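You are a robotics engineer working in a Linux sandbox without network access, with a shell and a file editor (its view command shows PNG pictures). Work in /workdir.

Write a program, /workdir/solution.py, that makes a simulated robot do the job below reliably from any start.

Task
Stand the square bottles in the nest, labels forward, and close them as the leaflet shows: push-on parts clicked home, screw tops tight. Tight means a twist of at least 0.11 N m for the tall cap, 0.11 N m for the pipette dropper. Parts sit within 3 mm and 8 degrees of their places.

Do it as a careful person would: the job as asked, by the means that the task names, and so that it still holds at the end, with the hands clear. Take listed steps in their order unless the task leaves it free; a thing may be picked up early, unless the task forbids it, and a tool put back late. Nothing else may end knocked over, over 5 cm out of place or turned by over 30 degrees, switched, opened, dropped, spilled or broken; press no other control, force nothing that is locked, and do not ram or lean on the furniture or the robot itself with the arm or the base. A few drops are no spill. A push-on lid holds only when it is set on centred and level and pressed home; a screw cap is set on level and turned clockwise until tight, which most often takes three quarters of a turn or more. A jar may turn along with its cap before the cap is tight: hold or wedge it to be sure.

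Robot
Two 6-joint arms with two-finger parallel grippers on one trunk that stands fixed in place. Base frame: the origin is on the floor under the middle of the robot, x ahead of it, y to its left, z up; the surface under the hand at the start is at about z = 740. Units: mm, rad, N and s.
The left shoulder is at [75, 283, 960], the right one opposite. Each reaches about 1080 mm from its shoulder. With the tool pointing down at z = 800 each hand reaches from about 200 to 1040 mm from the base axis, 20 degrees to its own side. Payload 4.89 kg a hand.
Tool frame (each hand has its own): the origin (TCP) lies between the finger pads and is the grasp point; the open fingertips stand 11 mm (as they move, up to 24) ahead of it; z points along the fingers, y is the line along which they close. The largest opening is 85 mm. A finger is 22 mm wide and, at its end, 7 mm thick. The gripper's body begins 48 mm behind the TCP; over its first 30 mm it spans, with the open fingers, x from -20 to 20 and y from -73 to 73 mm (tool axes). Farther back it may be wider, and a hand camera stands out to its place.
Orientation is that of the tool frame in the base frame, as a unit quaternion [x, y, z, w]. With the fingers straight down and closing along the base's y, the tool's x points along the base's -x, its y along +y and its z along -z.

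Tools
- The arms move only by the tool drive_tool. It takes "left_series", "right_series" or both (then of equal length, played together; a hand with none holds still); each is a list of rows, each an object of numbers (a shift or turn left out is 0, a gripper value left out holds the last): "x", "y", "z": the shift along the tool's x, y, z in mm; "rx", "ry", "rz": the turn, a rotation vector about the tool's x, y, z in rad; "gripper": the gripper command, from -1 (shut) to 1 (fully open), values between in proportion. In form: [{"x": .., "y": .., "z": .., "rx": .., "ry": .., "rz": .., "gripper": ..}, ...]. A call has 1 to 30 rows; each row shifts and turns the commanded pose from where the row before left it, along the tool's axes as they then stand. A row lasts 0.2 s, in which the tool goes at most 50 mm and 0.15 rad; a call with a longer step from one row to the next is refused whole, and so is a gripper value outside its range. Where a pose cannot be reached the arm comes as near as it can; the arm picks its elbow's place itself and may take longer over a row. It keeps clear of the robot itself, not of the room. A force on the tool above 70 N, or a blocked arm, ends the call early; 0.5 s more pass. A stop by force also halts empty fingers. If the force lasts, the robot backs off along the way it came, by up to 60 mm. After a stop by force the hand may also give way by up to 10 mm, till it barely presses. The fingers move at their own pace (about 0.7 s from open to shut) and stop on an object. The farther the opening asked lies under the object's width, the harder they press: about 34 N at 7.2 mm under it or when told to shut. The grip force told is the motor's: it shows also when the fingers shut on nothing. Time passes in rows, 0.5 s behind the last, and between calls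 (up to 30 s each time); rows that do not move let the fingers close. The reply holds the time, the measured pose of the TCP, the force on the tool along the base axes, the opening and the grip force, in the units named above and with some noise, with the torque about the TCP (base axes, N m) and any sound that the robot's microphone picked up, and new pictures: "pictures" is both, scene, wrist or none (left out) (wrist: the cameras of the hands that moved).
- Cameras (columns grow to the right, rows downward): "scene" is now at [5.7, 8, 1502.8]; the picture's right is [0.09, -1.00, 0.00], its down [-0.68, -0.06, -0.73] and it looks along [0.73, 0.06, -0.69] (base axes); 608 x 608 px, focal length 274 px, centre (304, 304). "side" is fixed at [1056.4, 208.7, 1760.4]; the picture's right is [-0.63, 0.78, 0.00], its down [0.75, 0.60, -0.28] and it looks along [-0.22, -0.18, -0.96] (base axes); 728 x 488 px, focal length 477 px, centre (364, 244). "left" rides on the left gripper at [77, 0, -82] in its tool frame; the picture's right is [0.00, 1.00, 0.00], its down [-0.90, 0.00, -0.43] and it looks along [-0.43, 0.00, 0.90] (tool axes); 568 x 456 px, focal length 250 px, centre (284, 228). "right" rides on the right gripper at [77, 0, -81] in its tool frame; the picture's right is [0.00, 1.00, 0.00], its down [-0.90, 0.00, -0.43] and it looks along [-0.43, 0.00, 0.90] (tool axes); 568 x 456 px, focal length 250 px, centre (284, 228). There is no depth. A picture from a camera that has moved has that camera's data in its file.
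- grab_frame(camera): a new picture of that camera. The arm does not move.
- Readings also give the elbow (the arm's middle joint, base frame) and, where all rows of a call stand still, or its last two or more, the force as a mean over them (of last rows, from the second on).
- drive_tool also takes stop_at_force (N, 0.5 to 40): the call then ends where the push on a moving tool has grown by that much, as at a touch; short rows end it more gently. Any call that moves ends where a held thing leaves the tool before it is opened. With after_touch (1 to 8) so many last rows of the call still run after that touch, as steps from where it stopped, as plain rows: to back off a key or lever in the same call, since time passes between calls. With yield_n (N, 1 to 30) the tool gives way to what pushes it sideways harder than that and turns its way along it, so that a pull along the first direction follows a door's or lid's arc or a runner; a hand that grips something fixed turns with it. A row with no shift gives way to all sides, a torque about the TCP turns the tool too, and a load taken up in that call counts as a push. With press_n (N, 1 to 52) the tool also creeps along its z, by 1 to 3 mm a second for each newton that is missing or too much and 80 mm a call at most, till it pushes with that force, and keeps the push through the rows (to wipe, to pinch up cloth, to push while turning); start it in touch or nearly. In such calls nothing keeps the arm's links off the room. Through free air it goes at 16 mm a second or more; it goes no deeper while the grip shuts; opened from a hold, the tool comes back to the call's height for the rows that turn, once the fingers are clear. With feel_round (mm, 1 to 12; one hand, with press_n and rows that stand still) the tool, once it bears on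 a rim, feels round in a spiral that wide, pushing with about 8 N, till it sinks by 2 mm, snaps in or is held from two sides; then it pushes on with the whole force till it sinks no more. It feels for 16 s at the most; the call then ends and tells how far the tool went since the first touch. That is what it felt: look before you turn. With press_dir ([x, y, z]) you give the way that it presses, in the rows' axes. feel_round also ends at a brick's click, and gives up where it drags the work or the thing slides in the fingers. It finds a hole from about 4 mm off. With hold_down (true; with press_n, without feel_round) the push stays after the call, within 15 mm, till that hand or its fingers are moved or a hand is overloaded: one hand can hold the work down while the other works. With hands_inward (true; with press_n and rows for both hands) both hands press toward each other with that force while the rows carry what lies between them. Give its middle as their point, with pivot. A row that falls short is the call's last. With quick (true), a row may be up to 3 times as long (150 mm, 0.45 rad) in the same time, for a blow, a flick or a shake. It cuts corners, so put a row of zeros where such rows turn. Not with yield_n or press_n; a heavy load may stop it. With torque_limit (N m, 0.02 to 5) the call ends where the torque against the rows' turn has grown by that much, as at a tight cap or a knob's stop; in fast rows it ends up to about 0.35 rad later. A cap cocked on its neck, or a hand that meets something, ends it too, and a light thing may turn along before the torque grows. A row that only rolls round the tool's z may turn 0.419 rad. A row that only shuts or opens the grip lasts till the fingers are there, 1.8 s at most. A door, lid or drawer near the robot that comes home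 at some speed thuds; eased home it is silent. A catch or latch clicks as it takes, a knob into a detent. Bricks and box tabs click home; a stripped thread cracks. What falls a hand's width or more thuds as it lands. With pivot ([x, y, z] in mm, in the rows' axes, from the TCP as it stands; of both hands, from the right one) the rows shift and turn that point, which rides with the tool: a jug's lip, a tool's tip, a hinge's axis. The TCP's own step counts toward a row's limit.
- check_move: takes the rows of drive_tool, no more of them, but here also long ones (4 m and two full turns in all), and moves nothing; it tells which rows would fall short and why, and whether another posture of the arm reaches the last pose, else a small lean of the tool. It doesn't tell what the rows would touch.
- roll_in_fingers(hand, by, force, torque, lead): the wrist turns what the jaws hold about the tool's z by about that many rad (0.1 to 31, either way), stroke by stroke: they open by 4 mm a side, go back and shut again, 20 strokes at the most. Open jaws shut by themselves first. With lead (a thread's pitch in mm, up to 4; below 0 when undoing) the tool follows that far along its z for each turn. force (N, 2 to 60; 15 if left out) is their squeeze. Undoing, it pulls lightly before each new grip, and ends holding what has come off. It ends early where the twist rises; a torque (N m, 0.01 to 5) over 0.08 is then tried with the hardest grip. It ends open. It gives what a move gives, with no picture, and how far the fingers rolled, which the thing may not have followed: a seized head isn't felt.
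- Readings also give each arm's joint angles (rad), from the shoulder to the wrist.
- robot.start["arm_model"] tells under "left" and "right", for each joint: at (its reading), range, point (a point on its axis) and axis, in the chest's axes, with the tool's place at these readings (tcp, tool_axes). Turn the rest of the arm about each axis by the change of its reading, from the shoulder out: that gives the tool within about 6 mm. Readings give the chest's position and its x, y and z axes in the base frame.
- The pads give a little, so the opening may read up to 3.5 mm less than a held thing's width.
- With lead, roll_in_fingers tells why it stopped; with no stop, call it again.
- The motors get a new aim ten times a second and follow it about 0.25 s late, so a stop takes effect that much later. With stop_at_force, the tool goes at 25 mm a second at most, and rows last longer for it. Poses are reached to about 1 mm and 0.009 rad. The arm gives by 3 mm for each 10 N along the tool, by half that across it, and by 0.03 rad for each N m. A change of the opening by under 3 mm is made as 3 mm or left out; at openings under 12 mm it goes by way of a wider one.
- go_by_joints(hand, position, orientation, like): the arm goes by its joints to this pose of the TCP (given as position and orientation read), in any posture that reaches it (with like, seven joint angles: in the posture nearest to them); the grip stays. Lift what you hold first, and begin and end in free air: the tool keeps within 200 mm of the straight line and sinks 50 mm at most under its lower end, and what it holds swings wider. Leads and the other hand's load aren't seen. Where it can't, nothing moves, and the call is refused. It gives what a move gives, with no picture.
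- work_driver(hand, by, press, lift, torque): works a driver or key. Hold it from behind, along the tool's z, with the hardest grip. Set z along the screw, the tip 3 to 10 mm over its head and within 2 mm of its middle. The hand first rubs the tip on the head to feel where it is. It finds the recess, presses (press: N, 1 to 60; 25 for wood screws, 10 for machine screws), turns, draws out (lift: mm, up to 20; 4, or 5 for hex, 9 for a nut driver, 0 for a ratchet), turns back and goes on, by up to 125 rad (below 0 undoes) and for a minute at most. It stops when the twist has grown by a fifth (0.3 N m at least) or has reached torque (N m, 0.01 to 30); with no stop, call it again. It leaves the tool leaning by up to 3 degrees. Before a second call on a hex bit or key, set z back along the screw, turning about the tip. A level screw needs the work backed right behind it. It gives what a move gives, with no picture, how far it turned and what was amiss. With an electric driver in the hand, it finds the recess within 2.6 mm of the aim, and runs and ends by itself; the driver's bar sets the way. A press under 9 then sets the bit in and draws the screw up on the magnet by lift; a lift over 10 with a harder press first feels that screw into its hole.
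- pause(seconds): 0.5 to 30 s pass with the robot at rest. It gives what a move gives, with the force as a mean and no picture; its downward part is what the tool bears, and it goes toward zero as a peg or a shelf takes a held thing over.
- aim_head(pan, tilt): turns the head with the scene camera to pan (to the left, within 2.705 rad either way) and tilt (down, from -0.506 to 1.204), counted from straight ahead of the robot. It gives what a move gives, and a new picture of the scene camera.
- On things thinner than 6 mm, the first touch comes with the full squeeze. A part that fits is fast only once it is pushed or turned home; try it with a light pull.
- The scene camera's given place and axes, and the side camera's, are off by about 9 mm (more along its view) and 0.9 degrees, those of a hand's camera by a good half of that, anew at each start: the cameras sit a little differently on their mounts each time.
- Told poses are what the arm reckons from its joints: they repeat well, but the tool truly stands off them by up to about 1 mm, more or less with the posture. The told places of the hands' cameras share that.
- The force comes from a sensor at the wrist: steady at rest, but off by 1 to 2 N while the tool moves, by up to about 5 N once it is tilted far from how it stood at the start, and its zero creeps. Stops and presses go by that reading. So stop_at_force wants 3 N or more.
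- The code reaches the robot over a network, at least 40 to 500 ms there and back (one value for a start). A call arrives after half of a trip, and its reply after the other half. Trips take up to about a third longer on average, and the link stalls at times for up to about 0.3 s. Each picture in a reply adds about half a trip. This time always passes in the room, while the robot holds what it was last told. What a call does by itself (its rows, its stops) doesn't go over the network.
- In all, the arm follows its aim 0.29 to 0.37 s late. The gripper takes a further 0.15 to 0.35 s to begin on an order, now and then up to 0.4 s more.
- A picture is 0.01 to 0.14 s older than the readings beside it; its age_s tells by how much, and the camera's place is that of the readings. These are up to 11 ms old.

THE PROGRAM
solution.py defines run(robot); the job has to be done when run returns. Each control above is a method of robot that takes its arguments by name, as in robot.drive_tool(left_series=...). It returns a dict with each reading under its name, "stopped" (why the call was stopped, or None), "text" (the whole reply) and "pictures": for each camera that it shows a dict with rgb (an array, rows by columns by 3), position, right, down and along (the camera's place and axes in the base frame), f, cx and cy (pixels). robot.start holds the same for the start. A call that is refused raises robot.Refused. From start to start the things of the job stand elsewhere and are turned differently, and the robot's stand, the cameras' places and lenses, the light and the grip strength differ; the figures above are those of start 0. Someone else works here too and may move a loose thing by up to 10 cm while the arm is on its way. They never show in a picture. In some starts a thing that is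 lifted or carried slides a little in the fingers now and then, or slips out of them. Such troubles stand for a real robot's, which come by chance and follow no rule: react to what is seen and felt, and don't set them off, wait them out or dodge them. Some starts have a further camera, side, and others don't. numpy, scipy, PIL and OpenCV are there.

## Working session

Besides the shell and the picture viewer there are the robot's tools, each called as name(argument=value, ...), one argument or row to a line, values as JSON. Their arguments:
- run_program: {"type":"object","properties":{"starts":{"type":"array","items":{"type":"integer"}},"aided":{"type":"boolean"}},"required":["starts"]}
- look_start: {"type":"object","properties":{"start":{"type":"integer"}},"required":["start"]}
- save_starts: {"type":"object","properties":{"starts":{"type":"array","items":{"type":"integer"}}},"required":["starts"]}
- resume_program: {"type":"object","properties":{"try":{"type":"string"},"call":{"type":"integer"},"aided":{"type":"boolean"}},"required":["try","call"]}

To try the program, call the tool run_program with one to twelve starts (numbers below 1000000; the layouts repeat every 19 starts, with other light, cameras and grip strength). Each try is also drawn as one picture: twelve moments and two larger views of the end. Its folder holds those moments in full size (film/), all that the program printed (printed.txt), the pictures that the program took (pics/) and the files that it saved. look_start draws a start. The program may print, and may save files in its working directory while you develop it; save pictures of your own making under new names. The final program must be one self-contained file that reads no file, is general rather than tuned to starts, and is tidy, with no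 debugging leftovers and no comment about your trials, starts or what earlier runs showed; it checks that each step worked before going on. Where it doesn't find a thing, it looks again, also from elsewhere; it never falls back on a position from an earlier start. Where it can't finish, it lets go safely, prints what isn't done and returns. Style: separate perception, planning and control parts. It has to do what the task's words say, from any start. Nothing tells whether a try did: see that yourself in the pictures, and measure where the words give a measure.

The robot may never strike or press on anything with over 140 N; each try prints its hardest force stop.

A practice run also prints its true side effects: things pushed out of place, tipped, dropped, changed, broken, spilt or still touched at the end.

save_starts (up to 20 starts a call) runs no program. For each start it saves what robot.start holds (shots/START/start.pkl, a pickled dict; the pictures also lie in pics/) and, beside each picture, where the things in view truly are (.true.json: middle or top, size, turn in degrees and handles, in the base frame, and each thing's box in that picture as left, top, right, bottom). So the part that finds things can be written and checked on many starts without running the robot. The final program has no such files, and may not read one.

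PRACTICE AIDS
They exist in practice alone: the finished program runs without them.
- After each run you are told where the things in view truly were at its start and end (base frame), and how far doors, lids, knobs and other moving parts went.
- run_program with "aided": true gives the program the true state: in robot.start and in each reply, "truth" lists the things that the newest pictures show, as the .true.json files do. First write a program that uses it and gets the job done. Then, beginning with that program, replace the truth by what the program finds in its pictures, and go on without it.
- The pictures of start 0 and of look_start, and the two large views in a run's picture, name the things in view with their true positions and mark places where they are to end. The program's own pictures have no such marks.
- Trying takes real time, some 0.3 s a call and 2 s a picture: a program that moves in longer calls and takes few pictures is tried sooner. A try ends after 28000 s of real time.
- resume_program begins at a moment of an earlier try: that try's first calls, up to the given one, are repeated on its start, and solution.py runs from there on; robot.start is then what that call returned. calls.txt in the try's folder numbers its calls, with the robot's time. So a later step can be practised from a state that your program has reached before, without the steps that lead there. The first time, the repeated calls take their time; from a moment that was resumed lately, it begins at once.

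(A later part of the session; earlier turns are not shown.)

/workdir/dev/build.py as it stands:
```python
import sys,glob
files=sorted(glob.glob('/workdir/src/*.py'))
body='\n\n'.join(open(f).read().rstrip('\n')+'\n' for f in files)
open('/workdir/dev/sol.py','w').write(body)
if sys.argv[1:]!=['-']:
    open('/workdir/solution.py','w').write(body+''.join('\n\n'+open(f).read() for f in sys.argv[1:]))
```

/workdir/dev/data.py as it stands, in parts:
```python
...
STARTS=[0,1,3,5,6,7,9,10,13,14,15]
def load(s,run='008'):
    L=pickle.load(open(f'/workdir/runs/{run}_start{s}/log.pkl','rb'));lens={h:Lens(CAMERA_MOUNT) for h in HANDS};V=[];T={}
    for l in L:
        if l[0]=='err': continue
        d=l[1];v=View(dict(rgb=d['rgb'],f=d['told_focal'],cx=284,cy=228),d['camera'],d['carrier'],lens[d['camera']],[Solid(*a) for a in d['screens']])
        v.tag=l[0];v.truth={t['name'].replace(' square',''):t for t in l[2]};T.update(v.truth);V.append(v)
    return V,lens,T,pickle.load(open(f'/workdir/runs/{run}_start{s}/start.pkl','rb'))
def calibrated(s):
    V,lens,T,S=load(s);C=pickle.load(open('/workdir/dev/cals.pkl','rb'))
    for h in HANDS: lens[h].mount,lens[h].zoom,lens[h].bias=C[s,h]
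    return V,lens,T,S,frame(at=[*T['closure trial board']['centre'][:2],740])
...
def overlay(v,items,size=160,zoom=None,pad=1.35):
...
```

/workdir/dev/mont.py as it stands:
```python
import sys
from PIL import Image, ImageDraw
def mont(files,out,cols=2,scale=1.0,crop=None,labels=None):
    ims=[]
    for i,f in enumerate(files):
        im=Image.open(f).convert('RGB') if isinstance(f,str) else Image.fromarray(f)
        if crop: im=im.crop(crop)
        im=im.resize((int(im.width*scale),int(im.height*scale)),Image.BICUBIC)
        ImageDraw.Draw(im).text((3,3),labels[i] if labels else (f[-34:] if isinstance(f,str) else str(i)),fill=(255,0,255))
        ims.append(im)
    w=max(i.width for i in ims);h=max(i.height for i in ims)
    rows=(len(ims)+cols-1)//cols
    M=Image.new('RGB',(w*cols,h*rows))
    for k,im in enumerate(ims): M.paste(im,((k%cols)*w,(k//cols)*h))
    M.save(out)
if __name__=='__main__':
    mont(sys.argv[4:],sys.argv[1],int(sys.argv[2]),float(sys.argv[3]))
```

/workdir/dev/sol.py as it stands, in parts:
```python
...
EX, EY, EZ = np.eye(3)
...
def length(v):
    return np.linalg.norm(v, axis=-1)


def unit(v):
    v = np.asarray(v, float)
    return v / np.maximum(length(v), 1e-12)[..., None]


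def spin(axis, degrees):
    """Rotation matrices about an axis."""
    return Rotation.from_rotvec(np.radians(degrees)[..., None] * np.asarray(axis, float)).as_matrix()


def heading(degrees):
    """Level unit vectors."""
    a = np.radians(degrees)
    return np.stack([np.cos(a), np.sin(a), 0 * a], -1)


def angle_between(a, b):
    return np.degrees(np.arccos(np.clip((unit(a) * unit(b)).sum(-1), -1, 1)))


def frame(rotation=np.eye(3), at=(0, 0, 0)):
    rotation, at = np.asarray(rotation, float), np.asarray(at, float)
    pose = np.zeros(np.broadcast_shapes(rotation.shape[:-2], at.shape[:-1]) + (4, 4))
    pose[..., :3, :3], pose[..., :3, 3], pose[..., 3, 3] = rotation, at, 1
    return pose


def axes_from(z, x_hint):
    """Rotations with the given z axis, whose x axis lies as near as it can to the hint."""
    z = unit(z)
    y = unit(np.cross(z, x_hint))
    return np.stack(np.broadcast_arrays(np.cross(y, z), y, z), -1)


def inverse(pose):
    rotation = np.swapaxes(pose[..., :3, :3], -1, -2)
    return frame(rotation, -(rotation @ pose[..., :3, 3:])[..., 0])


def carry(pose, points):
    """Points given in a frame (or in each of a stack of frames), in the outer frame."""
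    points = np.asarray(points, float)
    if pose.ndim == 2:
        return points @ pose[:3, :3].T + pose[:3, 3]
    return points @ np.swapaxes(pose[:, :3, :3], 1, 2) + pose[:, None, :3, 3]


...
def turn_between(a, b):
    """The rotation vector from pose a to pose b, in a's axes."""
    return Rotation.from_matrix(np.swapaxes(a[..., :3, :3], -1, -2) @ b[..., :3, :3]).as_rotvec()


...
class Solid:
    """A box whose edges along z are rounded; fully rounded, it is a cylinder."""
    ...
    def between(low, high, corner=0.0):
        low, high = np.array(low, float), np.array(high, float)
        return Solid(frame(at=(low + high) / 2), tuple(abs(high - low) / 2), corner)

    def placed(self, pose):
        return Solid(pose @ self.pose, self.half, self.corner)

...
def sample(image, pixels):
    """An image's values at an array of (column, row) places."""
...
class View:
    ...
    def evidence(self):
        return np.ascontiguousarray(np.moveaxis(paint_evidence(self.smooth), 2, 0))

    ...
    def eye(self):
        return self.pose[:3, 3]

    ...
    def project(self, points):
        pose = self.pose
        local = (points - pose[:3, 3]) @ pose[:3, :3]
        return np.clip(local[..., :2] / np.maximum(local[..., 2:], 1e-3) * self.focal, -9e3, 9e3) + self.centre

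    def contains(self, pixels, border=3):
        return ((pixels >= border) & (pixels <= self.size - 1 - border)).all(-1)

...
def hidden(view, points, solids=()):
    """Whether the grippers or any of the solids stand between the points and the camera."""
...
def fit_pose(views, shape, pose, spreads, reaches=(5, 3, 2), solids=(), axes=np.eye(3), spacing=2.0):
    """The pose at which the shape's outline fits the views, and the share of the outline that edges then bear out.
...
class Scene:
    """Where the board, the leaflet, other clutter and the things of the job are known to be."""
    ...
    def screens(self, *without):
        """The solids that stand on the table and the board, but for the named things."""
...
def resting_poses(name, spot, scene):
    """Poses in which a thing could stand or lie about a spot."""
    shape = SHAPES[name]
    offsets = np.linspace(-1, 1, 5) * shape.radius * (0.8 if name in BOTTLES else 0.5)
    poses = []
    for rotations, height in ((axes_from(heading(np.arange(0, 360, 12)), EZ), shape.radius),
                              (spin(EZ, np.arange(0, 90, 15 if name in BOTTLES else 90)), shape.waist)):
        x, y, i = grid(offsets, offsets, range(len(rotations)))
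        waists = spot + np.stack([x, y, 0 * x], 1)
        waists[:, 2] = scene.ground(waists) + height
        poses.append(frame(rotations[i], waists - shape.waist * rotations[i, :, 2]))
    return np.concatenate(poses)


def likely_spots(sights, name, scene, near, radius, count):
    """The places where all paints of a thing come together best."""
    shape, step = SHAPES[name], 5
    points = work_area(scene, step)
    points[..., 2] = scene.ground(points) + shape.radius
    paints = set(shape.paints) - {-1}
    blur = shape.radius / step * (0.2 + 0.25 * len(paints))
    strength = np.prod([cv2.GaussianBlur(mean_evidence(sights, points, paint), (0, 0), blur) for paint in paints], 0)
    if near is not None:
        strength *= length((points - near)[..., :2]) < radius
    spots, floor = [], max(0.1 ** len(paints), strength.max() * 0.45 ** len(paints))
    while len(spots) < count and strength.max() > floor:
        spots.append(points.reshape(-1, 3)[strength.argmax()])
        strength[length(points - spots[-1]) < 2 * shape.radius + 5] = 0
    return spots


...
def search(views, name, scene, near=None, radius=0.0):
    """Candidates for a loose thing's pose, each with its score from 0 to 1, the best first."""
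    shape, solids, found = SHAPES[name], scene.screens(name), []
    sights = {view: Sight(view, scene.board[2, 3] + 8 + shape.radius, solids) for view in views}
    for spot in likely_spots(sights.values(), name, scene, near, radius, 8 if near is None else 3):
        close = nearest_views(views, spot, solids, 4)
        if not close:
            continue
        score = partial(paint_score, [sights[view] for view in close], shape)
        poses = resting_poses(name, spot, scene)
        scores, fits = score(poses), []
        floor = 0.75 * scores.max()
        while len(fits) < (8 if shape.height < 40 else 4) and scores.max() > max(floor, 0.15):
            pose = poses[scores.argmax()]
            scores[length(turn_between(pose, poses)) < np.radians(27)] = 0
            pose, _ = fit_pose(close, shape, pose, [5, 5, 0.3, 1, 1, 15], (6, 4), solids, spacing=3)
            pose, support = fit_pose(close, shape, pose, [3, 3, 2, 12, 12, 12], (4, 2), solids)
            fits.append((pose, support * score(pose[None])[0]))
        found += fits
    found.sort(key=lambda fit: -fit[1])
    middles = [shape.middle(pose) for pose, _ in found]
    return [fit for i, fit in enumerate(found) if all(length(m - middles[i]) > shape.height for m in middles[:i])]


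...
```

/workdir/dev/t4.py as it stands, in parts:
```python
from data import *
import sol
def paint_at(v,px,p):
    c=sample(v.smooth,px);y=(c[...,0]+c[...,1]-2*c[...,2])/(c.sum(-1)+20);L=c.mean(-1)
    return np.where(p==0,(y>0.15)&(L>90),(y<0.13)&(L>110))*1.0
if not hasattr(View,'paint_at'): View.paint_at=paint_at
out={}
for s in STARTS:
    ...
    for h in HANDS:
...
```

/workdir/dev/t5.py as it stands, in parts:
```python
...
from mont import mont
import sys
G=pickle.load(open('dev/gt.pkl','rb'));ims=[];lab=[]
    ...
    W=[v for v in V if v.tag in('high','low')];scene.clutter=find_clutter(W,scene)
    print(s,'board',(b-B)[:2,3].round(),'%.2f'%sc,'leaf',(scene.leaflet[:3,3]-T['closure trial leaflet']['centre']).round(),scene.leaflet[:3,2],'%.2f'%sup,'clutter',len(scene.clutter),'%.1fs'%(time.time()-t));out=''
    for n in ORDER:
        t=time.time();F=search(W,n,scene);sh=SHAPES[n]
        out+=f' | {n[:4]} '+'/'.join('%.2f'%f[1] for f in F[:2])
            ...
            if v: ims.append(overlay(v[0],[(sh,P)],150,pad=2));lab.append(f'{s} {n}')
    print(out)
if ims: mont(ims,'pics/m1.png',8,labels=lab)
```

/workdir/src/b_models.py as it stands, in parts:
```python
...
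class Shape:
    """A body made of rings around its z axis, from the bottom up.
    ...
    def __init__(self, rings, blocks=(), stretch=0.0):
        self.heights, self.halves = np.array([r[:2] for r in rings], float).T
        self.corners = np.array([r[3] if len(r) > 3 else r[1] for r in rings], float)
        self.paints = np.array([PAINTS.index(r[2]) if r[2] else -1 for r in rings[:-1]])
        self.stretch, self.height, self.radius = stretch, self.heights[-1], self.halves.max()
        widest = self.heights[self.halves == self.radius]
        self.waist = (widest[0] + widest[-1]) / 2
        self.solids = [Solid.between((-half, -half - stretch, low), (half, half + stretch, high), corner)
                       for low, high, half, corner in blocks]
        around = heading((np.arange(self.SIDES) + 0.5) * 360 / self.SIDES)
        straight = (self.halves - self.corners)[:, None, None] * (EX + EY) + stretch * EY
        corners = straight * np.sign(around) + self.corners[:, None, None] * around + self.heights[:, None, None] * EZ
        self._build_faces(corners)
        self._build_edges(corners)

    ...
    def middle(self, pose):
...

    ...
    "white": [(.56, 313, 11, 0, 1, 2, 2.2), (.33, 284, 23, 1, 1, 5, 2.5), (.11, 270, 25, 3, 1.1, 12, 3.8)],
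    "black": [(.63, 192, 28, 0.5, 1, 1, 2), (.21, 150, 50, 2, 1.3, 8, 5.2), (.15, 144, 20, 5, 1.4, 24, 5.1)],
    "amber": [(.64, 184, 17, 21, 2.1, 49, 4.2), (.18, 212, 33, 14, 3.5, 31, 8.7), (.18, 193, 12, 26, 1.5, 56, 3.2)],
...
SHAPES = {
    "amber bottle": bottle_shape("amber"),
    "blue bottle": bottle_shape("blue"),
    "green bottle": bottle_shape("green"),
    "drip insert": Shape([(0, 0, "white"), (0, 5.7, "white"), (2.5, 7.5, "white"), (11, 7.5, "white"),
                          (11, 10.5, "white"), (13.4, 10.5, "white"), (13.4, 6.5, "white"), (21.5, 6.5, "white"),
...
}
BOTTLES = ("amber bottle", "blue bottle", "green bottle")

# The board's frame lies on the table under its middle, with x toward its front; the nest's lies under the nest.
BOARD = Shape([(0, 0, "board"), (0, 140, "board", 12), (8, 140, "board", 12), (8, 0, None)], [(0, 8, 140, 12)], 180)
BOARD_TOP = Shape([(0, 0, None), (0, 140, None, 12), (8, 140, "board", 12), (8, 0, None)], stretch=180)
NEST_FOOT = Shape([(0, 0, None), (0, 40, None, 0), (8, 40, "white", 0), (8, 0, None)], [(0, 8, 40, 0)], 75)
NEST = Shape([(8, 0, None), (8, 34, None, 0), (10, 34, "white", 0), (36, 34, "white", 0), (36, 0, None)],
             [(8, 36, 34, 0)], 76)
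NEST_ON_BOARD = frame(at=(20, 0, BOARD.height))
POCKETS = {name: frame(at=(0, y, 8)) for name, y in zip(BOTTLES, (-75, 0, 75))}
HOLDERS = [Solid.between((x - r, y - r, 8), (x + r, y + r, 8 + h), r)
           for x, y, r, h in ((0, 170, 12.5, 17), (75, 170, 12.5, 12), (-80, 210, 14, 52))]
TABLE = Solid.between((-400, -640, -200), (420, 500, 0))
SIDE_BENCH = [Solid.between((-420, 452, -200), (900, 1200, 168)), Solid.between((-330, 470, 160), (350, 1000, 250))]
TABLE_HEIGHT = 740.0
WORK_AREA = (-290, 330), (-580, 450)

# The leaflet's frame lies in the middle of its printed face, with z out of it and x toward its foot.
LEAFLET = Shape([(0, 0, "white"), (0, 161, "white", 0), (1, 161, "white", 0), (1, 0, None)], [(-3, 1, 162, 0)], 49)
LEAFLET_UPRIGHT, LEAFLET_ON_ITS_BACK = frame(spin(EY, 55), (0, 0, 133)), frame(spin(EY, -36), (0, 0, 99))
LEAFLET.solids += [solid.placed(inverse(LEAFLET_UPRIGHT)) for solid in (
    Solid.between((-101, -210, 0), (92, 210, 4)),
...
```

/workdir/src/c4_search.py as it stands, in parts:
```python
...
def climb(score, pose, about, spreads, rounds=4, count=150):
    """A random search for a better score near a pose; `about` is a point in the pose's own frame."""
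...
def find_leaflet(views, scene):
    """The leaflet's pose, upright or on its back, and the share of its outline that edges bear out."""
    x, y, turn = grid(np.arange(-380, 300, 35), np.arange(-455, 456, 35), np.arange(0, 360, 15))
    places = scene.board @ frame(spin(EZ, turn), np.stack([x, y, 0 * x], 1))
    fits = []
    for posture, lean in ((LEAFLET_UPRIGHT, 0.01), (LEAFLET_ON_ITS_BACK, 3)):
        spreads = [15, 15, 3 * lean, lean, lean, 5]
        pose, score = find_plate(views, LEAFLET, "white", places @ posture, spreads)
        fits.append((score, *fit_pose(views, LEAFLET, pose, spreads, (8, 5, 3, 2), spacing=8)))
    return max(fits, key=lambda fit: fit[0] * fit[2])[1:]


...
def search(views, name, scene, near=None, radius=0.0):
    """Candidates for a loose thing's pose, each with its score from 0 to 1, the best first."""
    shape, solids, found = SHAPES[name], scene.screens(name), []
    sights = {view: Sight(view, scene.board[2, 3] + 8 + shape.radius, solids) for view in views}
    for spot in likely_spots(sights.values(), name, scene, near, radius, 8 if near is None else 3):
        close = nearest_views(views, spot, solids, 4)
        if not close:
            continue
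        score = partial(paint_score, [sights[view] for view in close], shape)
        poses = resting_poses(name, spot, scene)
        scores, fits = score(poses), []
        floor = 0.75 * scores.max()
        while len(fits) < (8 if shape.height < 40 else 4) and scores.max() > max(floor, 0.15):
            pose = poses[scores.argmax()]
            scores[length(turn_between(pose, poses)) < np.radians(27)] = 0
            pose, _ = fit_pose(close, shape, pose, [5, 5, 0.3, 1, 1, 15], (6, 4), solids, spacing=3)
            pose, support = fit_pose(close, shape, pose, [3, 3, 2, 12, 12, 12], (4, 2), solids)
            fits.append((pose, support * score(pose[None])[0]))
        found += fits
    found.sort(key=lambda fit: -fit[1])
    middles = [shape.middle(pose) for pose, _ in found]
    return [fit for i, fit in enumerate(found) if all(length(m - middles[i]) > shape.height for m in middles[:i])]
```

View /workdir/pics/m1.png

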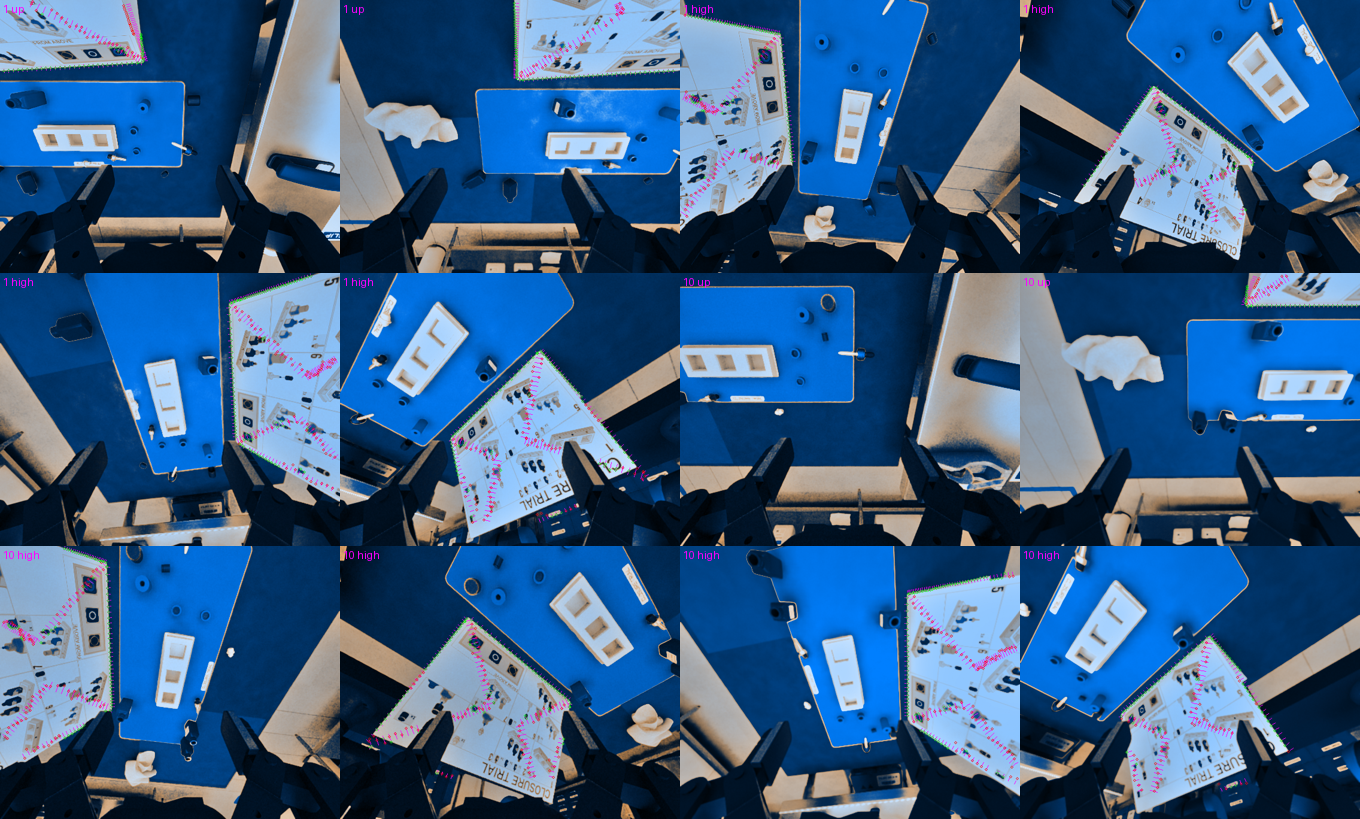

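```bash
cd /workdir && python3 - <<'EOF'
p='src/b_models.py';s=open(p).read()
s=s.replace("[r[3] if len(r) > 3 else r[1] for r in rings]","[max(r[3], 0.1) if len(r) > 3 else r[1] for r in rings]")
open(p,'w').write(s)
p='src/c4_search.py';s=open(p).read()
s=s.replace("spreads = [15, 15, 3 * lean, lean, lean, 5]","spreads = [15, 15, 4 * lean, lean, lean, 5]").replace("(LEAFLET_ON_ITS_BACK, 3)","(LEAFLET_ON_ITS_BACK, 2)")
open(p,'w').write(s)
EOF
export OMP_NUM_THREADS=1; python3 dev/build.py - && python3 dev/t4.py | sed 's/  */ /g' | sed 's/.*board//' | cut -c1-120 | head -8; python3 dev/gt.py; cat > dev/t6.py <<'EOF'
from data import *
G=pickle.load(open('dev/gt.pkl','rb'))
for n in SHAPES:
  for up in (0,1):
    E=np.array([[*(SHAPES[n].middle(P)-c),sup] for (s,m),(P,c,sup) in G.items() if m==n and (P[2,2]>.8)==up and sup>.4])
    if len(E): print(n,up,len(E),E.mean(0),E.std(0))
EOF
python3 dev/t6.py; rm -f pics/m1.png; (python3 dev/t5.py 0 1 3 5 6 > /tmp/a.txt & python3 dev/t5.py 7 9 10 13 14 15 > /tmp/b.txt; wait); cat /tmp/a.txt /tmp/b.txt
```

```text
 [ 0.05 -0.24 -0.19] [-0.01 -0. -0.06] nest [ 0.15 0.1 -0.06] [-0.12 0.35 -0.24] res 0.13 0.9s
 [ 0.03 -0.03 0.08] [0.03 0. 0.02] nest [0.01 0.22 0.04] [ 0.08 0.49 -0.03] res 0.13 0.8s
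 [-0.14 -0.58 -0.39] [-0.04 -0. -0.11] nest [ 0.19 -0.04 -0.06] [-0.03 0.32 -0.19] res 0.12 0.8s
 [-1. -0.26 -1.76] [-0.03 0.05 -0. ] nest [0.24 0.04 0.03] [0.05 0.42 0.06] res 0.14 0.8s
 [-0.33 -0.07 0.08] [-0.02 0.01 -0.08] nest [ 0.08 0.05 -0.09] [ 0.13 0.34 -0.21] res 0.14 0.8s
 [ 0.45 -1.14 -0.4 ] [-0. 0. -0.02] nest [0.04 0.14 0.06] [-0.1 0.28 -0.45] res 0.13 0.8s
 [ 0.11 -0.35 -0.31] [-0.04 -0.02 -0.06] nest [ 0.03 0.02 -0.06] [-0.06 0.39 -0.39] res 0.13 0.8s
 [-0.22 -0.1 -2.26] [-0.01 0.01 0.07] nest [0.05 0.09 0.07] [-0.06 0.35 0.17] res 0.12 0.8s
amber bottle 0 3 [ 0.08 -0.17  0.95  0.69] [0.29 0.29 0.73 0.06]
amber bottle 1 7 [ 0.02 -0.13  0.38  0.69] [0.24 0.19 0.39 0.05]
blue bottle 0 4 [ 0.18 -0.01  1.62  0.72] [0.33 0.38 0.19 0.03]
blue bottle 1 7 [ 0.01 -0.03  0.45  0.69] [0.21 0.2  0.22 0.06]
green bottle 1 11 [0.02 0.01 0.56 0.75] [0.21 0.17 0.51 0.05]
drip insert 0 10 [-0.14  0.22  0.93  0.7 ] [0.26 0.51 0.46 0.11]
tall cap 0 2 [-0.    0.83  0.99  0.61] [0.41 0.34 0.58 0.  ]
tall cap 1 8 [0.13 0.3  1.   0.78] [0.19 0.28 0.35 0.13]
pour spout 0 10 [0.23 0.1  0.25 0.55] [0.25 0.5  0.76 0.08]
dust cap 0 10 [-0.07  0.53  0.78  0.86] [0.24 0.37 0.25 0.13]
pipette dropper 0 8 [-0.35 -0.02  0.39  0.53] [0.4  0.59 0.52 0.05]
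0 board [-1. -6.] 0.53 leaf [-25.  -1. -19.] [0.67 0.04 0.74] 0.47 clutter 12 2.1s
 | ambe 0.57 0.6 0° | blue 0.57 0.6 0° | gree 0.47 0.8 1° | dust 0.77 0.8 1° | pipe 0.40/0.18 0.9 2° | pour 0.19/0.10 13.5 171° | tall 0.54/0.17 0.8 0° | drip 0.51/0.23 0.4 10°
1 board [-3.  5.] 0.87 leaf [-45.  -2. -46.] [0.5  0.03 0.86] 0.53 clutter 12 1.9s
 | ambe 0.39 11.2 8° | blue 0.62 0.5 1° | gree 0.46 0.3 2° | dust 0.66 0.9 2° | pipe 0.36/0.08 2.5 3° | pour 0.51/0.23 0.1 1° | tall 0.52/0.17 1.1 6° | drip 0.27/0.25 2.2 172°
3 board [-1.  5.] 0.51 leaf [-44.   3. -49.] [0.5  0.   0.87] 0.47 clutter 12 1.9s
 | ambe 0.57 0.2 0° | blue 0.52 0.1 0° | gree 0.50 0.5 0° | dust 0.75 0.7 4° | pipe 0.56/0.05 0.8 1° | pour 0.41/0.14 0.5 1° | tall 0.66/0.19 0.2 0° | drip 0.52/0.16 0.4 7°
5 board [-3.  5.] 0.51 leaf [-32.   9. -30.] [ 0.61 -0.    0.79] 0.46 clutter 12 1.9s
 | ambe 0.61 3.4 0° | blue 0.58 2.2 0° | gree 0.70 0.6 0° | dust 0.63 0.3 1° | pipe 0.11/0.10 146.6 144° | pour 0.41/0.16 1.1 1° | tall 0.49/0.20 1.9 3° | drip 0.60/0.26 0.6 0°
6 board [3. 7.] 0.62 leaf [1. 1. 0.] [0.82 0.01 0.57] 0.50 clutter 12 1.9s
 | ambe 0.64 0.7 1° | blue 0.57 0.3 0° | gree 0.48 0.6 1° | dust 0.39 1.0 9° | pipe 0.54/0.10 49.2 23° | pour 0.34/0.18 0.6 2° | tall 0.62/0.22 0.5 1° | drip 0.59/0.29 0.5 3°
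7 board [-3.  4.] 0.36 leaf [ 0. -3. 38.] [-0.1  -0.58  0.81] 0.70 clutter 7 2.2s
 | ambe 0.69 0.1 0° | blue 0.56 0.5 0° | gree 0.66 0.6 0° | dust 0.57 0.3 3° | pipe 0.14/0.08 | pour 0.36/0.17 | tall 0.32/0.23 | drip 0.59/0.19 0.2 1°
9 board [-0. -0.] 0.93 leaf [-42.  -1. -44.] [ 0.52 -0.01  0.85] 0.55 clutter 12 1.9s
 | ambe 0.58 0.2 0° | blue 0.56 2.5 0° | gree 0.56 0.1 1° | dust 0.77 0.2 1° | pipe 0.47/0.06 0.7 1° | pour 0.37/0.14 1.2 4° | tall 0.56/0.22 0.2 2° | drip 0.54/0.20 0.7 1°
10 board [7. 3.] 0.74 leaf [ 1.  1. -0.] [0.82 0.   0.57] 0.54 clutter 12 1.9s
 | ambe 0.70 1.5 0° | blue 0.50 0.6 0° | gree 0.22 2.9 4° | dust 0.79 0.2 1° | pipe 0.43/0.07 1.8 3° | pour 0.40/0.17 0.8 2° | tall 0.64/0.14 0.2 0° | drip 0.61/0.28 0.8 0°
13 board [2. 1.] 0.52 leaf [-40.   2. -40.] [ 0.55 -0.03  0.83] 0.52 clutter 12 2.0s
 | ambe 0.66 0.5 1° | blue 0.53 0.1 0° | gree 0.55 0.4 1° | dust 0.79 0.4 1° | pipe 0.38/0.08 1.0 1° | pour 0.41/0.19 0.8 1° | tall 0.60/0.17 0.6 2° | drip 0.41/0.27 0.4 1°
14 board [-4.  5.] 0.48 leaf [-25.   0. -20.] [ 0.67 -0.01  0.74] 0.53 clutter 12 2.1s
 | ambe 0.37 0.6 1° | blue 0.57 0.7 0° | gree 0.50 0.3 0° | dust 0.77 0.3 2° | pipe 0.49/0.07 1.0 2° | pour 0.38/0.14 1.1 2° | tall 0.58/0.25 0.6 2° | drip 0.61/0.29 0.9 0°
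15 board [-0. -8.] 0.53 leaf [-1.  5. 26.] [ 0.06 -0.59  0.8 ] 0.87 clutter 5 1.8s
 | ambe 0.50 2.9 0° | blue 0.57 0.2 0° | gree 0.66 0.2 1° | dust  | pipe 0.08/0.08 | pour 0.32/0.14 1.4 4° | tall 0.25/0.25 681.0 79° | drip 0.20/0.19
```

```bash
cd /workdir && cat > dev/t6.py <<'EOF'
from data import *
D=[calibrated(s) for s in (1,10,3)]
for lean in (26,28,29,30,31,33):
    row=[]
    for L in (295,299,303,307,312):
        sh=Shape([(0, 0, "white"), (0, L/2, "white", 0), (1, L/2, "white", 0), (1, 0, None)],[],210-L/2);r=[]
        for V,lens,T,S,B in D:
            lf=T['closure trial leaflet'];P=frame(spin(EZ,lf['yaw']-90),[*lf['centre'][:2],740])@frame(spin(EY,90-lean),(96,0,2))@frame(at=(-L/2,0,0))
            r.append(fit_pose(V[:6],sh,P,[3,3,.1,.01,.01,1],(4,2),spacing=8)[1])
        row.append(np.mean(r))
    print(lean,np.array(row))
EOF
python3 dev/t6.py
```

```text
26 [0.61 0.61 0.63 0.62 0.63]
28 [0.65 0.65 0.67 0.65 0.65]
29 [0.68 0.67 0.71 0.68 0.69]
30 [0.65 0.64 0.7  0.65 0.65]
31 [0.6  0.59 0.65 0.6  0.61]
33 [0.57 0.57 0.6  0.55 0.56]
```

```bash
cd /workdir && python3 - <<'EOF'
p='src/b_models.py';s=open(p).read()
i=s.index("LEAFLET = Shape")
s=s[:i]+'''LEAFLET = Shape([(0, 0, "white"), (0, 151.5, "white", 0), (1, 151.5, "white", 0), (1, 0, None)],
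                [(-3, 1, 152, 0)], 58.5)
LEAFLET_UPRIGHT, LEAFLET_ON_ITS_BACK = frame(spin(EY, 60.5), (21.4, 0, 134)), frame(spin(EY, -36), (0, 0, 106))
LEAFLET.solids += [solid.placed(inverse(LEAFLET_UPRIGHT)) for solid in (
    Solid.between((-97, -210, 0), (96, 210, 4)),
    *(Solid.between((-95 + 0.15 * z, -145, 0), (94 - 0.57 * z, 145, z)) for z in (45, 90, 135, 180, 225)))]
'''
open(p,'w').write(s)
p='src/c4_search.py';s=open(p).read()
s=s.replace('''            pose, _ = fit_pose(close, shape, pose, [5, 5, 0.3, 1, 1, 15], (6, 4), solids, spacing=3)
            pose, support = fit_pose(close, shape, pose, [3, 3, 2, 12, 12, 12], (4, 2), solids)
''','''            pose, _ = climb(score, pose, shape.waist * EZ, [3, 3, 0, 0, 0, 4], 3, 60)
            pose, _ = fit_pose(close, shape, pose, [5, 5, 0.2, 3, 3, 15], (6, 4), solids, spacing=3)
            pose, support = fit_pose(close, shape, pose, [3, 3, 1, 12, 12, 12], (4, 3, 2), solids)
''')
open(p,'w').write(s)
p='dev/t5.py';s=open(p).read()
s=s.replace("t=time.time();F=search(W,n,scene);sh=SHAPES[n]","""if CLOSE:
            W=[v for v in V if v.tag=='close '+n]
            if not W: continue
        t=time.time();F=search(W,n,scene,*([np.array(T[n]['centre']),110] if CLOSE else []));sh=SHAPES[n]""").replace("import sys","import sys,os\nCLOSE=os.environ.get('CLOSE')").replace("    print(s,'board'","    if not CLOSE: print(s,'board'").replace("print(out)","print(s,out)").replace("(time.time()-t));out=''","(time.time()-t))\n    out=''")
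open(p,'w').write(s)
EOF
export OMP_NUM_THREADS=1; python3 dev/build.py - ; (python3 dev/t5.py > /tmp/a.txt & CLOSE=1 python3 dev/t5.py > /tmp/b.txt; wait); cat /tmp/a.txt /tmp/b.txt
```

```text
0 board [-1. -6.] 0.53 leaf [20.  1.  1.] [0.87 0.05 0.49] 0.71 clutter 12 2.1s
0  | ambe 0.57 0.6 0° | blue 0.57 0.6 0° | gree 0.47 0.7 1° | dust 0.77 0.7 1° | pipe 0.41/0.17 1.0 2° | pour 0.32/0.12 1.7 3° | tall 0.55/0.17 0.9 1° | drip 0.60/0.38 0.4 1°
1 board [-3.  5.] 0.87 leaf [20.  1.  1.] [0.87 0.04 0.49] 0.75 clutter 7 1.8s
1  | ambe 0.44 11.4 6° | blue 0.63 0.4 1° | gree 0.63 0.8 0° | dust 0.66 0.8 1° | pipe 0.37/0.08 1.8 2° | pour 0.51/0.30 0.1 1° | tall 0.53/0.18 1.2 5° | drip 0.36/0.36 0.3 2°
3 board [-1.  5.] 0.51 leaf [19.  0.  1.] [0.87 0.   0.49] 0.61 clutter 9 1.7s
3  | ambe 0.57 0.2 0° | blue 0.52 0.1 0° | gree 0.49 0.6 0° | dust 0.75 0.7 4° | pipe 0.56/0.05 0.7 1° | pour 0.41/0.20 0.5 1° | tall 0.66/0.21 0.2 0° | drip 0.61/0.32 0.3 2°
5 board [-3.  5.] 0.51 leaf [21. -0.  1.] [ 0.87 -0.02  0.49] 0.72 clutter 11 1.7s
5  | ambe 0.60 2.8 0° | blue 0.58 2.3 0° | gree 0.70 0.6 0° | dust 0.62 0.4 0° | pipe 0.45/0.11 1.5 2° | pour 0.42/0.16 1.0 1° | tall 0.37/0.20 4.7 7° | drip 0.59/0.41 0.5 0°
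6 board [3. 7.] 0.62 leaf [20.  1.  1.] [0.87 0.01 0.49] 0.77 clutter 12 1.9s
6  | ambe 0.64 0.5 0° | blue 0.57 0.3 0° | gree 0.54 0.4 1° | dust 0.39 1.1 11° | pipe 0.54/0.10 48.8 23° | pour 0.34/0.18 0.9 2° | tall 0.63/0.21 0.5 1° | drip 0.59/0.31 0.5 3°
7 board [-3.  4.] 0.36 leaf [ 0. -0. 20.] [-0.08 -0.5   0.86] 0.90 clutter 7 2.2s
7  | ambe 0.69 0.1 0° | blue 0.55 0.5 0° | gree 0.66 0.6 0° | dust 0.59 0.4 5° | pipe 0.13/0.06 | pour 0.36/0.19 | tall 0.37/0.25 | drip 0.60/0.20 0.2 1°
9 board [-0. -0.] 0.93 leaf [20.  0.  1.] [ 0.87 -0.    0.49] 0.69 clutter 12 2.6s
9  | ambe 0.57 0.4 0° | blue 0.57 2.1 1° | gree 0.56 0.1 1° | dust 0.77 0.2 1° | pipe 0.47/0.05 0.8 1° | pour 0.37/0.10 1.1 4° | tall 0.56/0.23 0.2 2° | drip 0.55/0.32 0.7 1°
10 board [7. 3.] 0.74 leaf [20.  0.  1.] [0.87 0.   0.49] 0.75 clutter 12 2.6s
10  | ambe 0.70 1.4 0° | blue 0.50 0.6 0° | gree 0.48 0.7 0° | dust 0.79 0.2 1° | pipe 0.43/0.09 1.7 3° | pour 0.39/0.10 0.8 2° | tall 0.64/0.16 0.2 0° | drip 0.62/0.33 0.8 0°
13 board [2. 1.] 0.52 leaf [20. -0.  1.] [ 0.87 -0.04  0.49] 0.76 clutter 7 2.6s
13  | ambe 0.66 0.5 0° | blue 0.53 0.1 0° | gree 0.58 0.4 1° | dust 0.79 0.4 1° | pipe 0.38/0.08 1.2 1° | pour 0.42/0.15 0.8 0° | tall 0.61/0.16 1.1 1° | drip 0.42/0.33 0.4 1°
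14 board [-4.  5.] 0.48 leaf [21.  0.  1.] [ 0.87 -0.01  0.49] 0.65 clutter 8 2.6s
14  | ambe 0.40 0.9 2° | blue 0.57 0.7 0° | gree 0.48 0.3 0° | dust 0.77 0.3 2° | pipe 0.47/0.06 0.9 2° | pour 0.38/0.13 1.2 2° | tall 0.57/0.24 0.6 2° | drip 0.61/0.39 0.8 0°
15 board [-0. -8.] 0.53 leaf [-0. -3. 21.] [ 0.06 -0.59  0.8 ] 0.88 clutter 5 2.6s
15  | ambe 0.51 2.3 1° | blue 0.57 0.2 0° | gree 0.66 0.2 1° | dust  | pipe 0.08/0.07 | pour 0.31/0.15 1.3 5° | tall 0.25/0.24 682.5 20° | drip 0.21/0.19
0  | ambe 0.65 0.2 0° | blue 0.47 0.3 0° | gree 0.54 0.2 0° | dust 0.75 0.0 1° | pipe 0.47 0.6 0° | pour 0.38/0.14 0.1 0° | tall 0.50 0.0 0° | drip 0.61/0.16 0.1 0°
1  | ambe 0.39 10.2 14° | blue 0.62 0.1 0° | gree 0.65 0.2 0° | dust 0.80 0.1 6° | pipe 0.33 0.8 1° | pour 0.43/0.16 0.3 0° | tall 0.54 0.4 1° | drip 0.38/0.13 0.2 0°
3  | ambe 0.57 0.2 0° | blue 0.50 0.1 0° | gree 0.52 0.2 0° | dust 0.83 0.1 0° | pipe 0.43 0.2 0° | pour 0.31/0.12 0.1 0° | tall 0.62 0.1 1° | drip 0.55/0.18 0.2 1°
5  | ambe 0.64 0.6 0° | blue 0.50 0.6 0° | gree 0.57 0.4 0° | dust 0.65 0.1 3° | pipe 0.41/0.07 0.4 0° | pour 0.46/0.08 0.2 0° | tall 0.26/0.23 103.0 82° | drip 0.57/0.12 0.0 0°
6  | ambe 0.51 0.1 0° | blue 0.56 0.4 1° | gree 0.61 0.3 0° | dust 0.77 0.6 3° | pipe 0.14 48.7 23° | pour 0.41 0.7 3° | tall 0.61 0.1 0° | drip 0.61/0.13 0.2 0°
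7  | ambe 0.59 0.4 1° | blue 0.51 0.3 0° | gree 0.66 1.1 2° | dust 0.69 0.1 0° | drip 0.63/0.26 0.4 17°
9  | ambe 0.53 0.3 0° | blue 0.50 0.1 0° | gree 0.61 0.1 0° | dust 0.85 0.6 3° | pipe 0.44 0.2 0° | pour 0.42 0.1 0° | tall 0.56/0.03 1.9 7° | drip 0.54/0.16 0.1 0°
10  | ambe 0.43 1.5 1° | blue 0.48 0.0 0° | gree 0.56 0.0 0° | dust 0.80 0.2 0° | pipe 0.32 0.1 0° | pour 0.32 0.1 1° | tall 0.80/0.23 0.2 0° | drip 0.58/0.12 0.0 0°
13  | ambe 0.53 1.2 1° | blue 0.49 0.1 1° | gree 0.61 0.1 0° | dust 0.81 0.2 0° | pipe 0.42 0.2 0° | pour 0.48 0.1 1° | tall 0.25/0.01 6.6 3° | drip 0.39/0.13 0.2 0°
14  | ambe 0.42 0.6 0° | blue 0.50 0.1 0° | gree 0.55 0.1 0° | dust 0.80 0.7 6° | pipe 0.40/0.05 0.2 1° | pour 0.37/0.08 0.6 1° | tall 0.62 0.6 1° | drip 0.61/0.13 0.1 1°
15  | ambe 0.45 0.1 0° | blue 0.60 0.2 0° | gree 0.59 0.3 1° | pour 0.38/0.04 0.3 1° | tall 0.49/0.36 1.0 1°
```

```bash
cd /workdir && cat > dev/t6.py <<'EOF'
from data import *
from mont import mont
G=pickle.load(open('dev/gt.pkl','rb'));ims=[];lab=[]
for s,n,p in ((5,'tall cap',4),(13,'tall cap',4),(1,'amber bottle',5),(0,'tall cap',4),(1,'tall cap',4),(1,'drip insert',3)):
    V,lens,T,S,B=calibrated(s);W=[v for v in V if v.tag=='close '+n];P=search(W,n,Scene(B),np.array(T[n]['centre']),60)[0][0]
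    if s==1: print(SHAPES[n].middle(P),T[n]['centre'],P[2,:3])
    for v in W:
        ims.append(overlay(v,[(SHAPES[n],P)],160,pad=1.6));lab.append(f'{s} {n}');r=v.rgb;v.rgb=np.dstack([v.evidence[p]]*3)
        ims.append(overlay(v,[(SHAPES[n],P)],160,pad=1.6));lab.append('')
mont(ims,'pics/m1.png',8,labels=lab)
EOF
rm -f pics/m1.png; python3 dev/t6.py
```

```text
[ 878.02 -236.97  759.44] [877.0, -239.0, 764.0] [0.96 0.26 0.1 ]
[579.37 336.3  755.27] [579.0, 336.0, 754.0] [ 1.    0.01 -0.04]
[790.03 -13.98 759.21] [790.0, -14.0, 758.0] [ 1.  -0.1  0. ]
```

View /workdir/pics/m1.png

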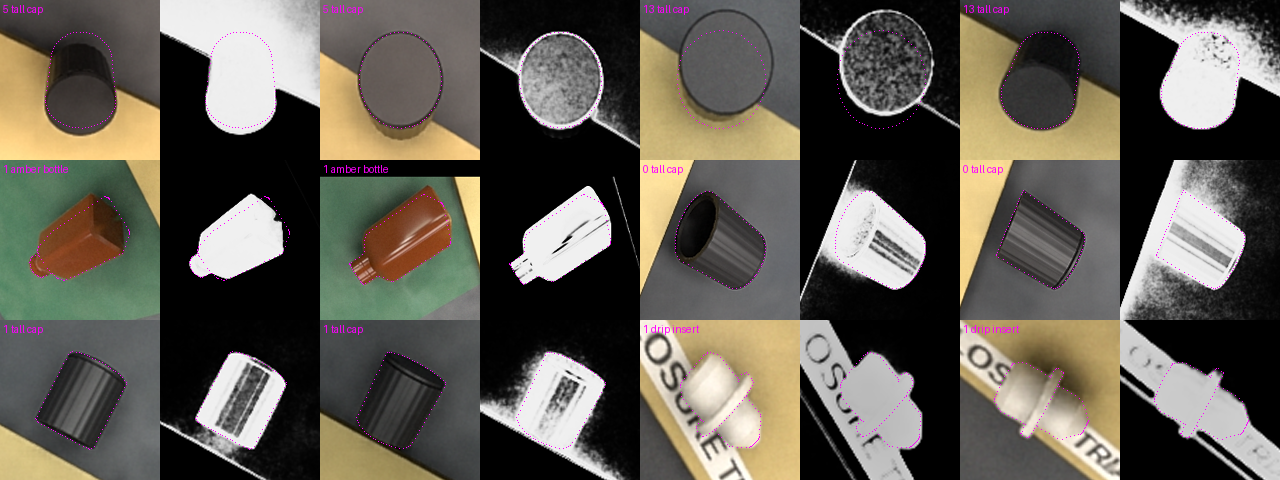

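```bash
cd /workdir && python3 - <<'EOF'
p='src/b_models.py';s=open(p).read()
s=s.replace("(.15, 144, 20, 5, 1.4, 24, 5.1)","(.15, 165, 35, 5, 1.4, 22, 5.1)")
s=s.replace('''BOTTLES = ("amber bottle", "blue bottle", "green bottle")
''','''BOTTLES = ("amber bottle", "blue bottle", "green bottle")

# Marks tell which way round a thing is. Each is a light point, a dark point beside it and the way that they face.
AROUND = heading(np.arange(0, 360, 20))
LABEL_MARKS = ([((18.3, y, 29), (18.3, y, 24), EX) for y in (-9, -3, 3, 9)]
               + [((18.3, y, 54), (18.3, y, 58), EX) for y in (-9, 0, 9)]
               + [((18.3, 11.5 * side, z), (17.8, 15.7 * side, z), EX) for side in (-1, 1) for z in (31, 37, 47)])
MARKS = {name: LABEL_MARKS for name in BOTTLES}
MARKS["tall cap"] = [(13.2 * out, 6 * out, -EZ) for out in AROUND]
MARKS["dust cap"] = ([(7.3 * out + 12.5 * EZ, 7.3 * out + 15.3 * EZ, out) for out in AROUND]
                     + [(6.2 * out, 1.5 * out, -EZ) for out in AROUND[::3]])


def lookalikes(name):
    """The turns of a thing within its own frame that leave its outline as it is, and so call for its marks."""
    if name in BOTTLES:
        return frame(spin(EZ, [0, 90, 180, 270]))
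    flipped = frame(spin(EX, 180), SHAPES[name].height * EZ)
    return np.array([np.eye(4), flipped] if name in MARKS else [np.eye(4)])

''')
open(p,'w').write(s)
p='src/c4_search.py';s=open(p).read()
s=s.replace('''    poses = []
    for rotations, height in ((axes_from(heading(np.arange(0, 360, 12)), EZ), shape.radius),
                              (spin(EZ, np.arange(0, 90, 15 if name in BOTTLES else 90)), shape.waist)):
''','''    lying, poses = axes_from(heading(np.arange(0, 360, 12)), EZ), []
    postures = [(lying, shape.radius), (spin(EZ, np.arange(0, 90, 15 if name in BOTTLES else 90)), shape.waist)]
    if name in BOTTLES:
        postures.append((lying @ spin(EZ, 45), 1.3 * shape.radius))
    for rotations, height in postures:
''')
s=s.replace('''        while len(fits) < (8 if shape.height < 40 else 4) and scores.max() > max(floor, 0.15):
            pose = poses[scores.argmax()]
            scores[length(turn_between(pose, poses)) < np.radians(27)] = 0
''','''        while len(fits) < (10 if shape.height < 40 else 5) and scores.max() > max(floor, 0.15):
            pose = poses[scores.argmax()]
            scores[(length(turn_between(pose, poses)) < 0.47) & (np.abs(poses[:, 2, 3] - pose[2, 3]) < 4)] = 0
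''').replace('''            pose, support = fit_pose(close, shape, pose, [3, 3, 1, 12, 12, 12], (4, 3, 2), solids)
''','''            pose, support = fit_pose(close, shape, pose, resting_spreads(pose), (4, 3, 2), solids)
''').replace('''def likely_spots''','''def resting_spreads(pose):
    """How far a thing that rests about this way may be off: one that stands does so upright."""
    return [3, 3, 0.5, 1, 1, 12] if abs(pose[2, 2]) > 0.9 else [3, 3, 1, 12, 12, 12]


def likely_spots''')
s+='''

def right_way_round(views, name, pose, solids):
    """The lookalike of a pose that the thing's marks bear out, or None if the views leave it open."""
    poses = pose @ lookalikes(name)
    if name not in MARKS:
        return pose
    light, dark, facing = np.swapaxes(np.array(MARKS[name], float), 0, 1)
    contrast, seen = np.zeros(len(poses)), np.zeros(len(poses))
    for (i, candidate), view in itertools.product(enumerate(poses), views):
        points = carry(candidate, [light, dark])
        pixels, toward = view.project(points), view.eye - points[0]
        squareness = (unit(toward) * (facing @ candidate[:3, :3].T)).sum(1)
        weight = np.clip(squareness - 0.25, 0, 0.4) * (200 / length(toward)) ** 2 / 3
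        weight *= view.contains(pixels).all(0) & ~hidden(view, points[0], solids) & ~hidden(view, points[1], solids)
        lightness = np.log(sample(view.smooth, pixels) + 6).mean(-1)
        contrast[i] += weight @ np.clip(lightness[0] - lightness[1], -0.1, 0.6)
        seen[i] += weight.sum()
    contrast /= seen + 0.1
    best, second = np.argsort(-contrast)[:2]
    if contrast[best] > max(contrast[second], 0) + (0.25 if name in BOTTLES else 0.09):
        return poses[best]
    ruled_out = (seen > 0.5) & (contrast < (0.12 if name in BOTTLES else 0.03))
    return poses[ruled_out.argmin()] if ruled_out.sum() == len(poses) - 1 and seen[~ruled_out] < 0.1 else None
'''
open(p,'w').write(s)
EOF
cat > dev/t6.py <<'EOF'
from data import *
from mont import mont
import sol,inspect
src=inspect.getsource(sol.right_way_round).replace("    best, second =","    global DBG;DBG=contrast,seen\n    best, second =");exec(src)
G=pickle.load(open('dev/gt.pkl','rb'));ims=[];lab=[]
for s in STARTS:
  V,lens,T,S,B=calibrated(s);sc=Scene(B);sc.poses={n:G[s,n][0] for n in SHAPES if (s,n) in G};out=''
  for n in MARKS:
    W=[v for v in V if v.tag=='close '+n]
    if not W: continue
    P,q=search(W,n,sc,np.array(T[n]['centre']),60)[0]
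    Q=right_way_round(W+([v for v in V if v.tag in('low','high')] if n in BOTTLES else []),n,P,sc.screens(n))
    out+=f' | {n[:4]} {q:.2f} {np.sort(DBG[0])[::-1][:2]} '+('None' if Q is None else '%.0f'%angle_between(Q[:3,0],G[s,n][0][:3,0]) if n in BOTTLES and P[2,2]>.9 else '')
    if n=='dust cap' or P[2,2]<.9: ims.append(overlay(W[0],[(SHAPES[n],P)]+([(Shape([(0,0,'red'),(0,1,'red'),(2,1,'red'),(2,0,'red')]),Q@frame(at=(18,0,41) if n in BOTTLES else (0,0,SHAPES[n].height)))] if Q is not None else []),140));lab.append(f'{s} {n}')
  print(s,out)
mont(ims,'pics/m1.png',8,labels=lab)
EOF
python3 dev/build.py -; rm -f pics/m1.png; python3 dev/t6.py
```

```text
0  | ambe 0.64 [0.59 0.  ] 0 | blue 0.47 [0.57 0.  ] 0 | gree 0.54 [0.57 0.01] 0 | tall 0.50 [0.4 0. ]  | dust 0.75 [0.4  0.11] 
1  | ambe 0.69 [0. 0.] None | blue 0.62 [0.1 0. ] None | gree 0.65 [0.57 0.  ] 0 | tall 0.54 [0. 0.] None | dust 0.80 [0.21 0.1 ] 
3  | ambe 0.57 [0.57 0.  ] 0 | blue 0.50 [0.56 0.  ] 0 | gree 0.52 [0.56 0.  ] 0 | tall 0.71 [0.03 0.  ] None | dust 0.83 [0.33 0.02] 
5  | ambe 0.64 [0. 0.] None | blue 0.35 [0.06 0.  ] None | gree 0.57 [0.52 0.  ] 0 | tall 0.59 [ 0.   -0.03]  | dust 0.65 [0.29 0.01] 
6  | ambe 0.50 [0.57 0.01] 0 | blue 0.56 [0.51 0.01] 1 | gree 0.61 [0.56 0.  ] 1 | tall 0.72 [ 0.   -0.01]  | dust 0.79 [0.26 0.01] 
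7  | ambe 0.59 [ 0.58 -0.01] 0 | blue 0.51 [0.57 0.02] 0 | gree 0.66 [0.57 0.02] 2 | dust 0.69 [ 0.39 -0.02] 
9  | ambe 0.53 [0.57 0.  ] 1 | blue 0.50 [0.38 0.  ]  | gree 0.61 [0.58 0.01] 0 | tall 0.53 [ 0. -0.]  | dust 0.85 [0.48 0.01] 
10  | ambe 0.43 [0. 0.] None | blue 0.48 [0.57 0.  ] 0 | gree 0.57 [0.57 0.  ] 0 | tall 0.83 [0.02 0.  ]  | dust 0.80 [0.34 0.01] 
13  | ambe 0.53 [0.32 0.02] 1 | blue 0.49 [0.54 0.  ]  | gree 0.61 [0.58 0.01] 0 | tall 0.55 [0.01 0.  ]  | dust 0.81 [ 0.31 -0.  ] 
14  | ambe 0.41 [0.53 0.  ]  | blue 0.50 [0.58 0.  ] 0 | gree 0.55 [0.56 0.03] 1 | tall 0.72 [ 0.   -0.02]  | dust 0.80 [ 0.43 -0.  ] 
15  | ambe 0.45 [0.42 0.  ]  | blue 0.60 [0.56 0.  ] 0 | gree 0.59 [0.57 0.  ] 0 | tall 0.39 [ 0.   -0.01] 
```

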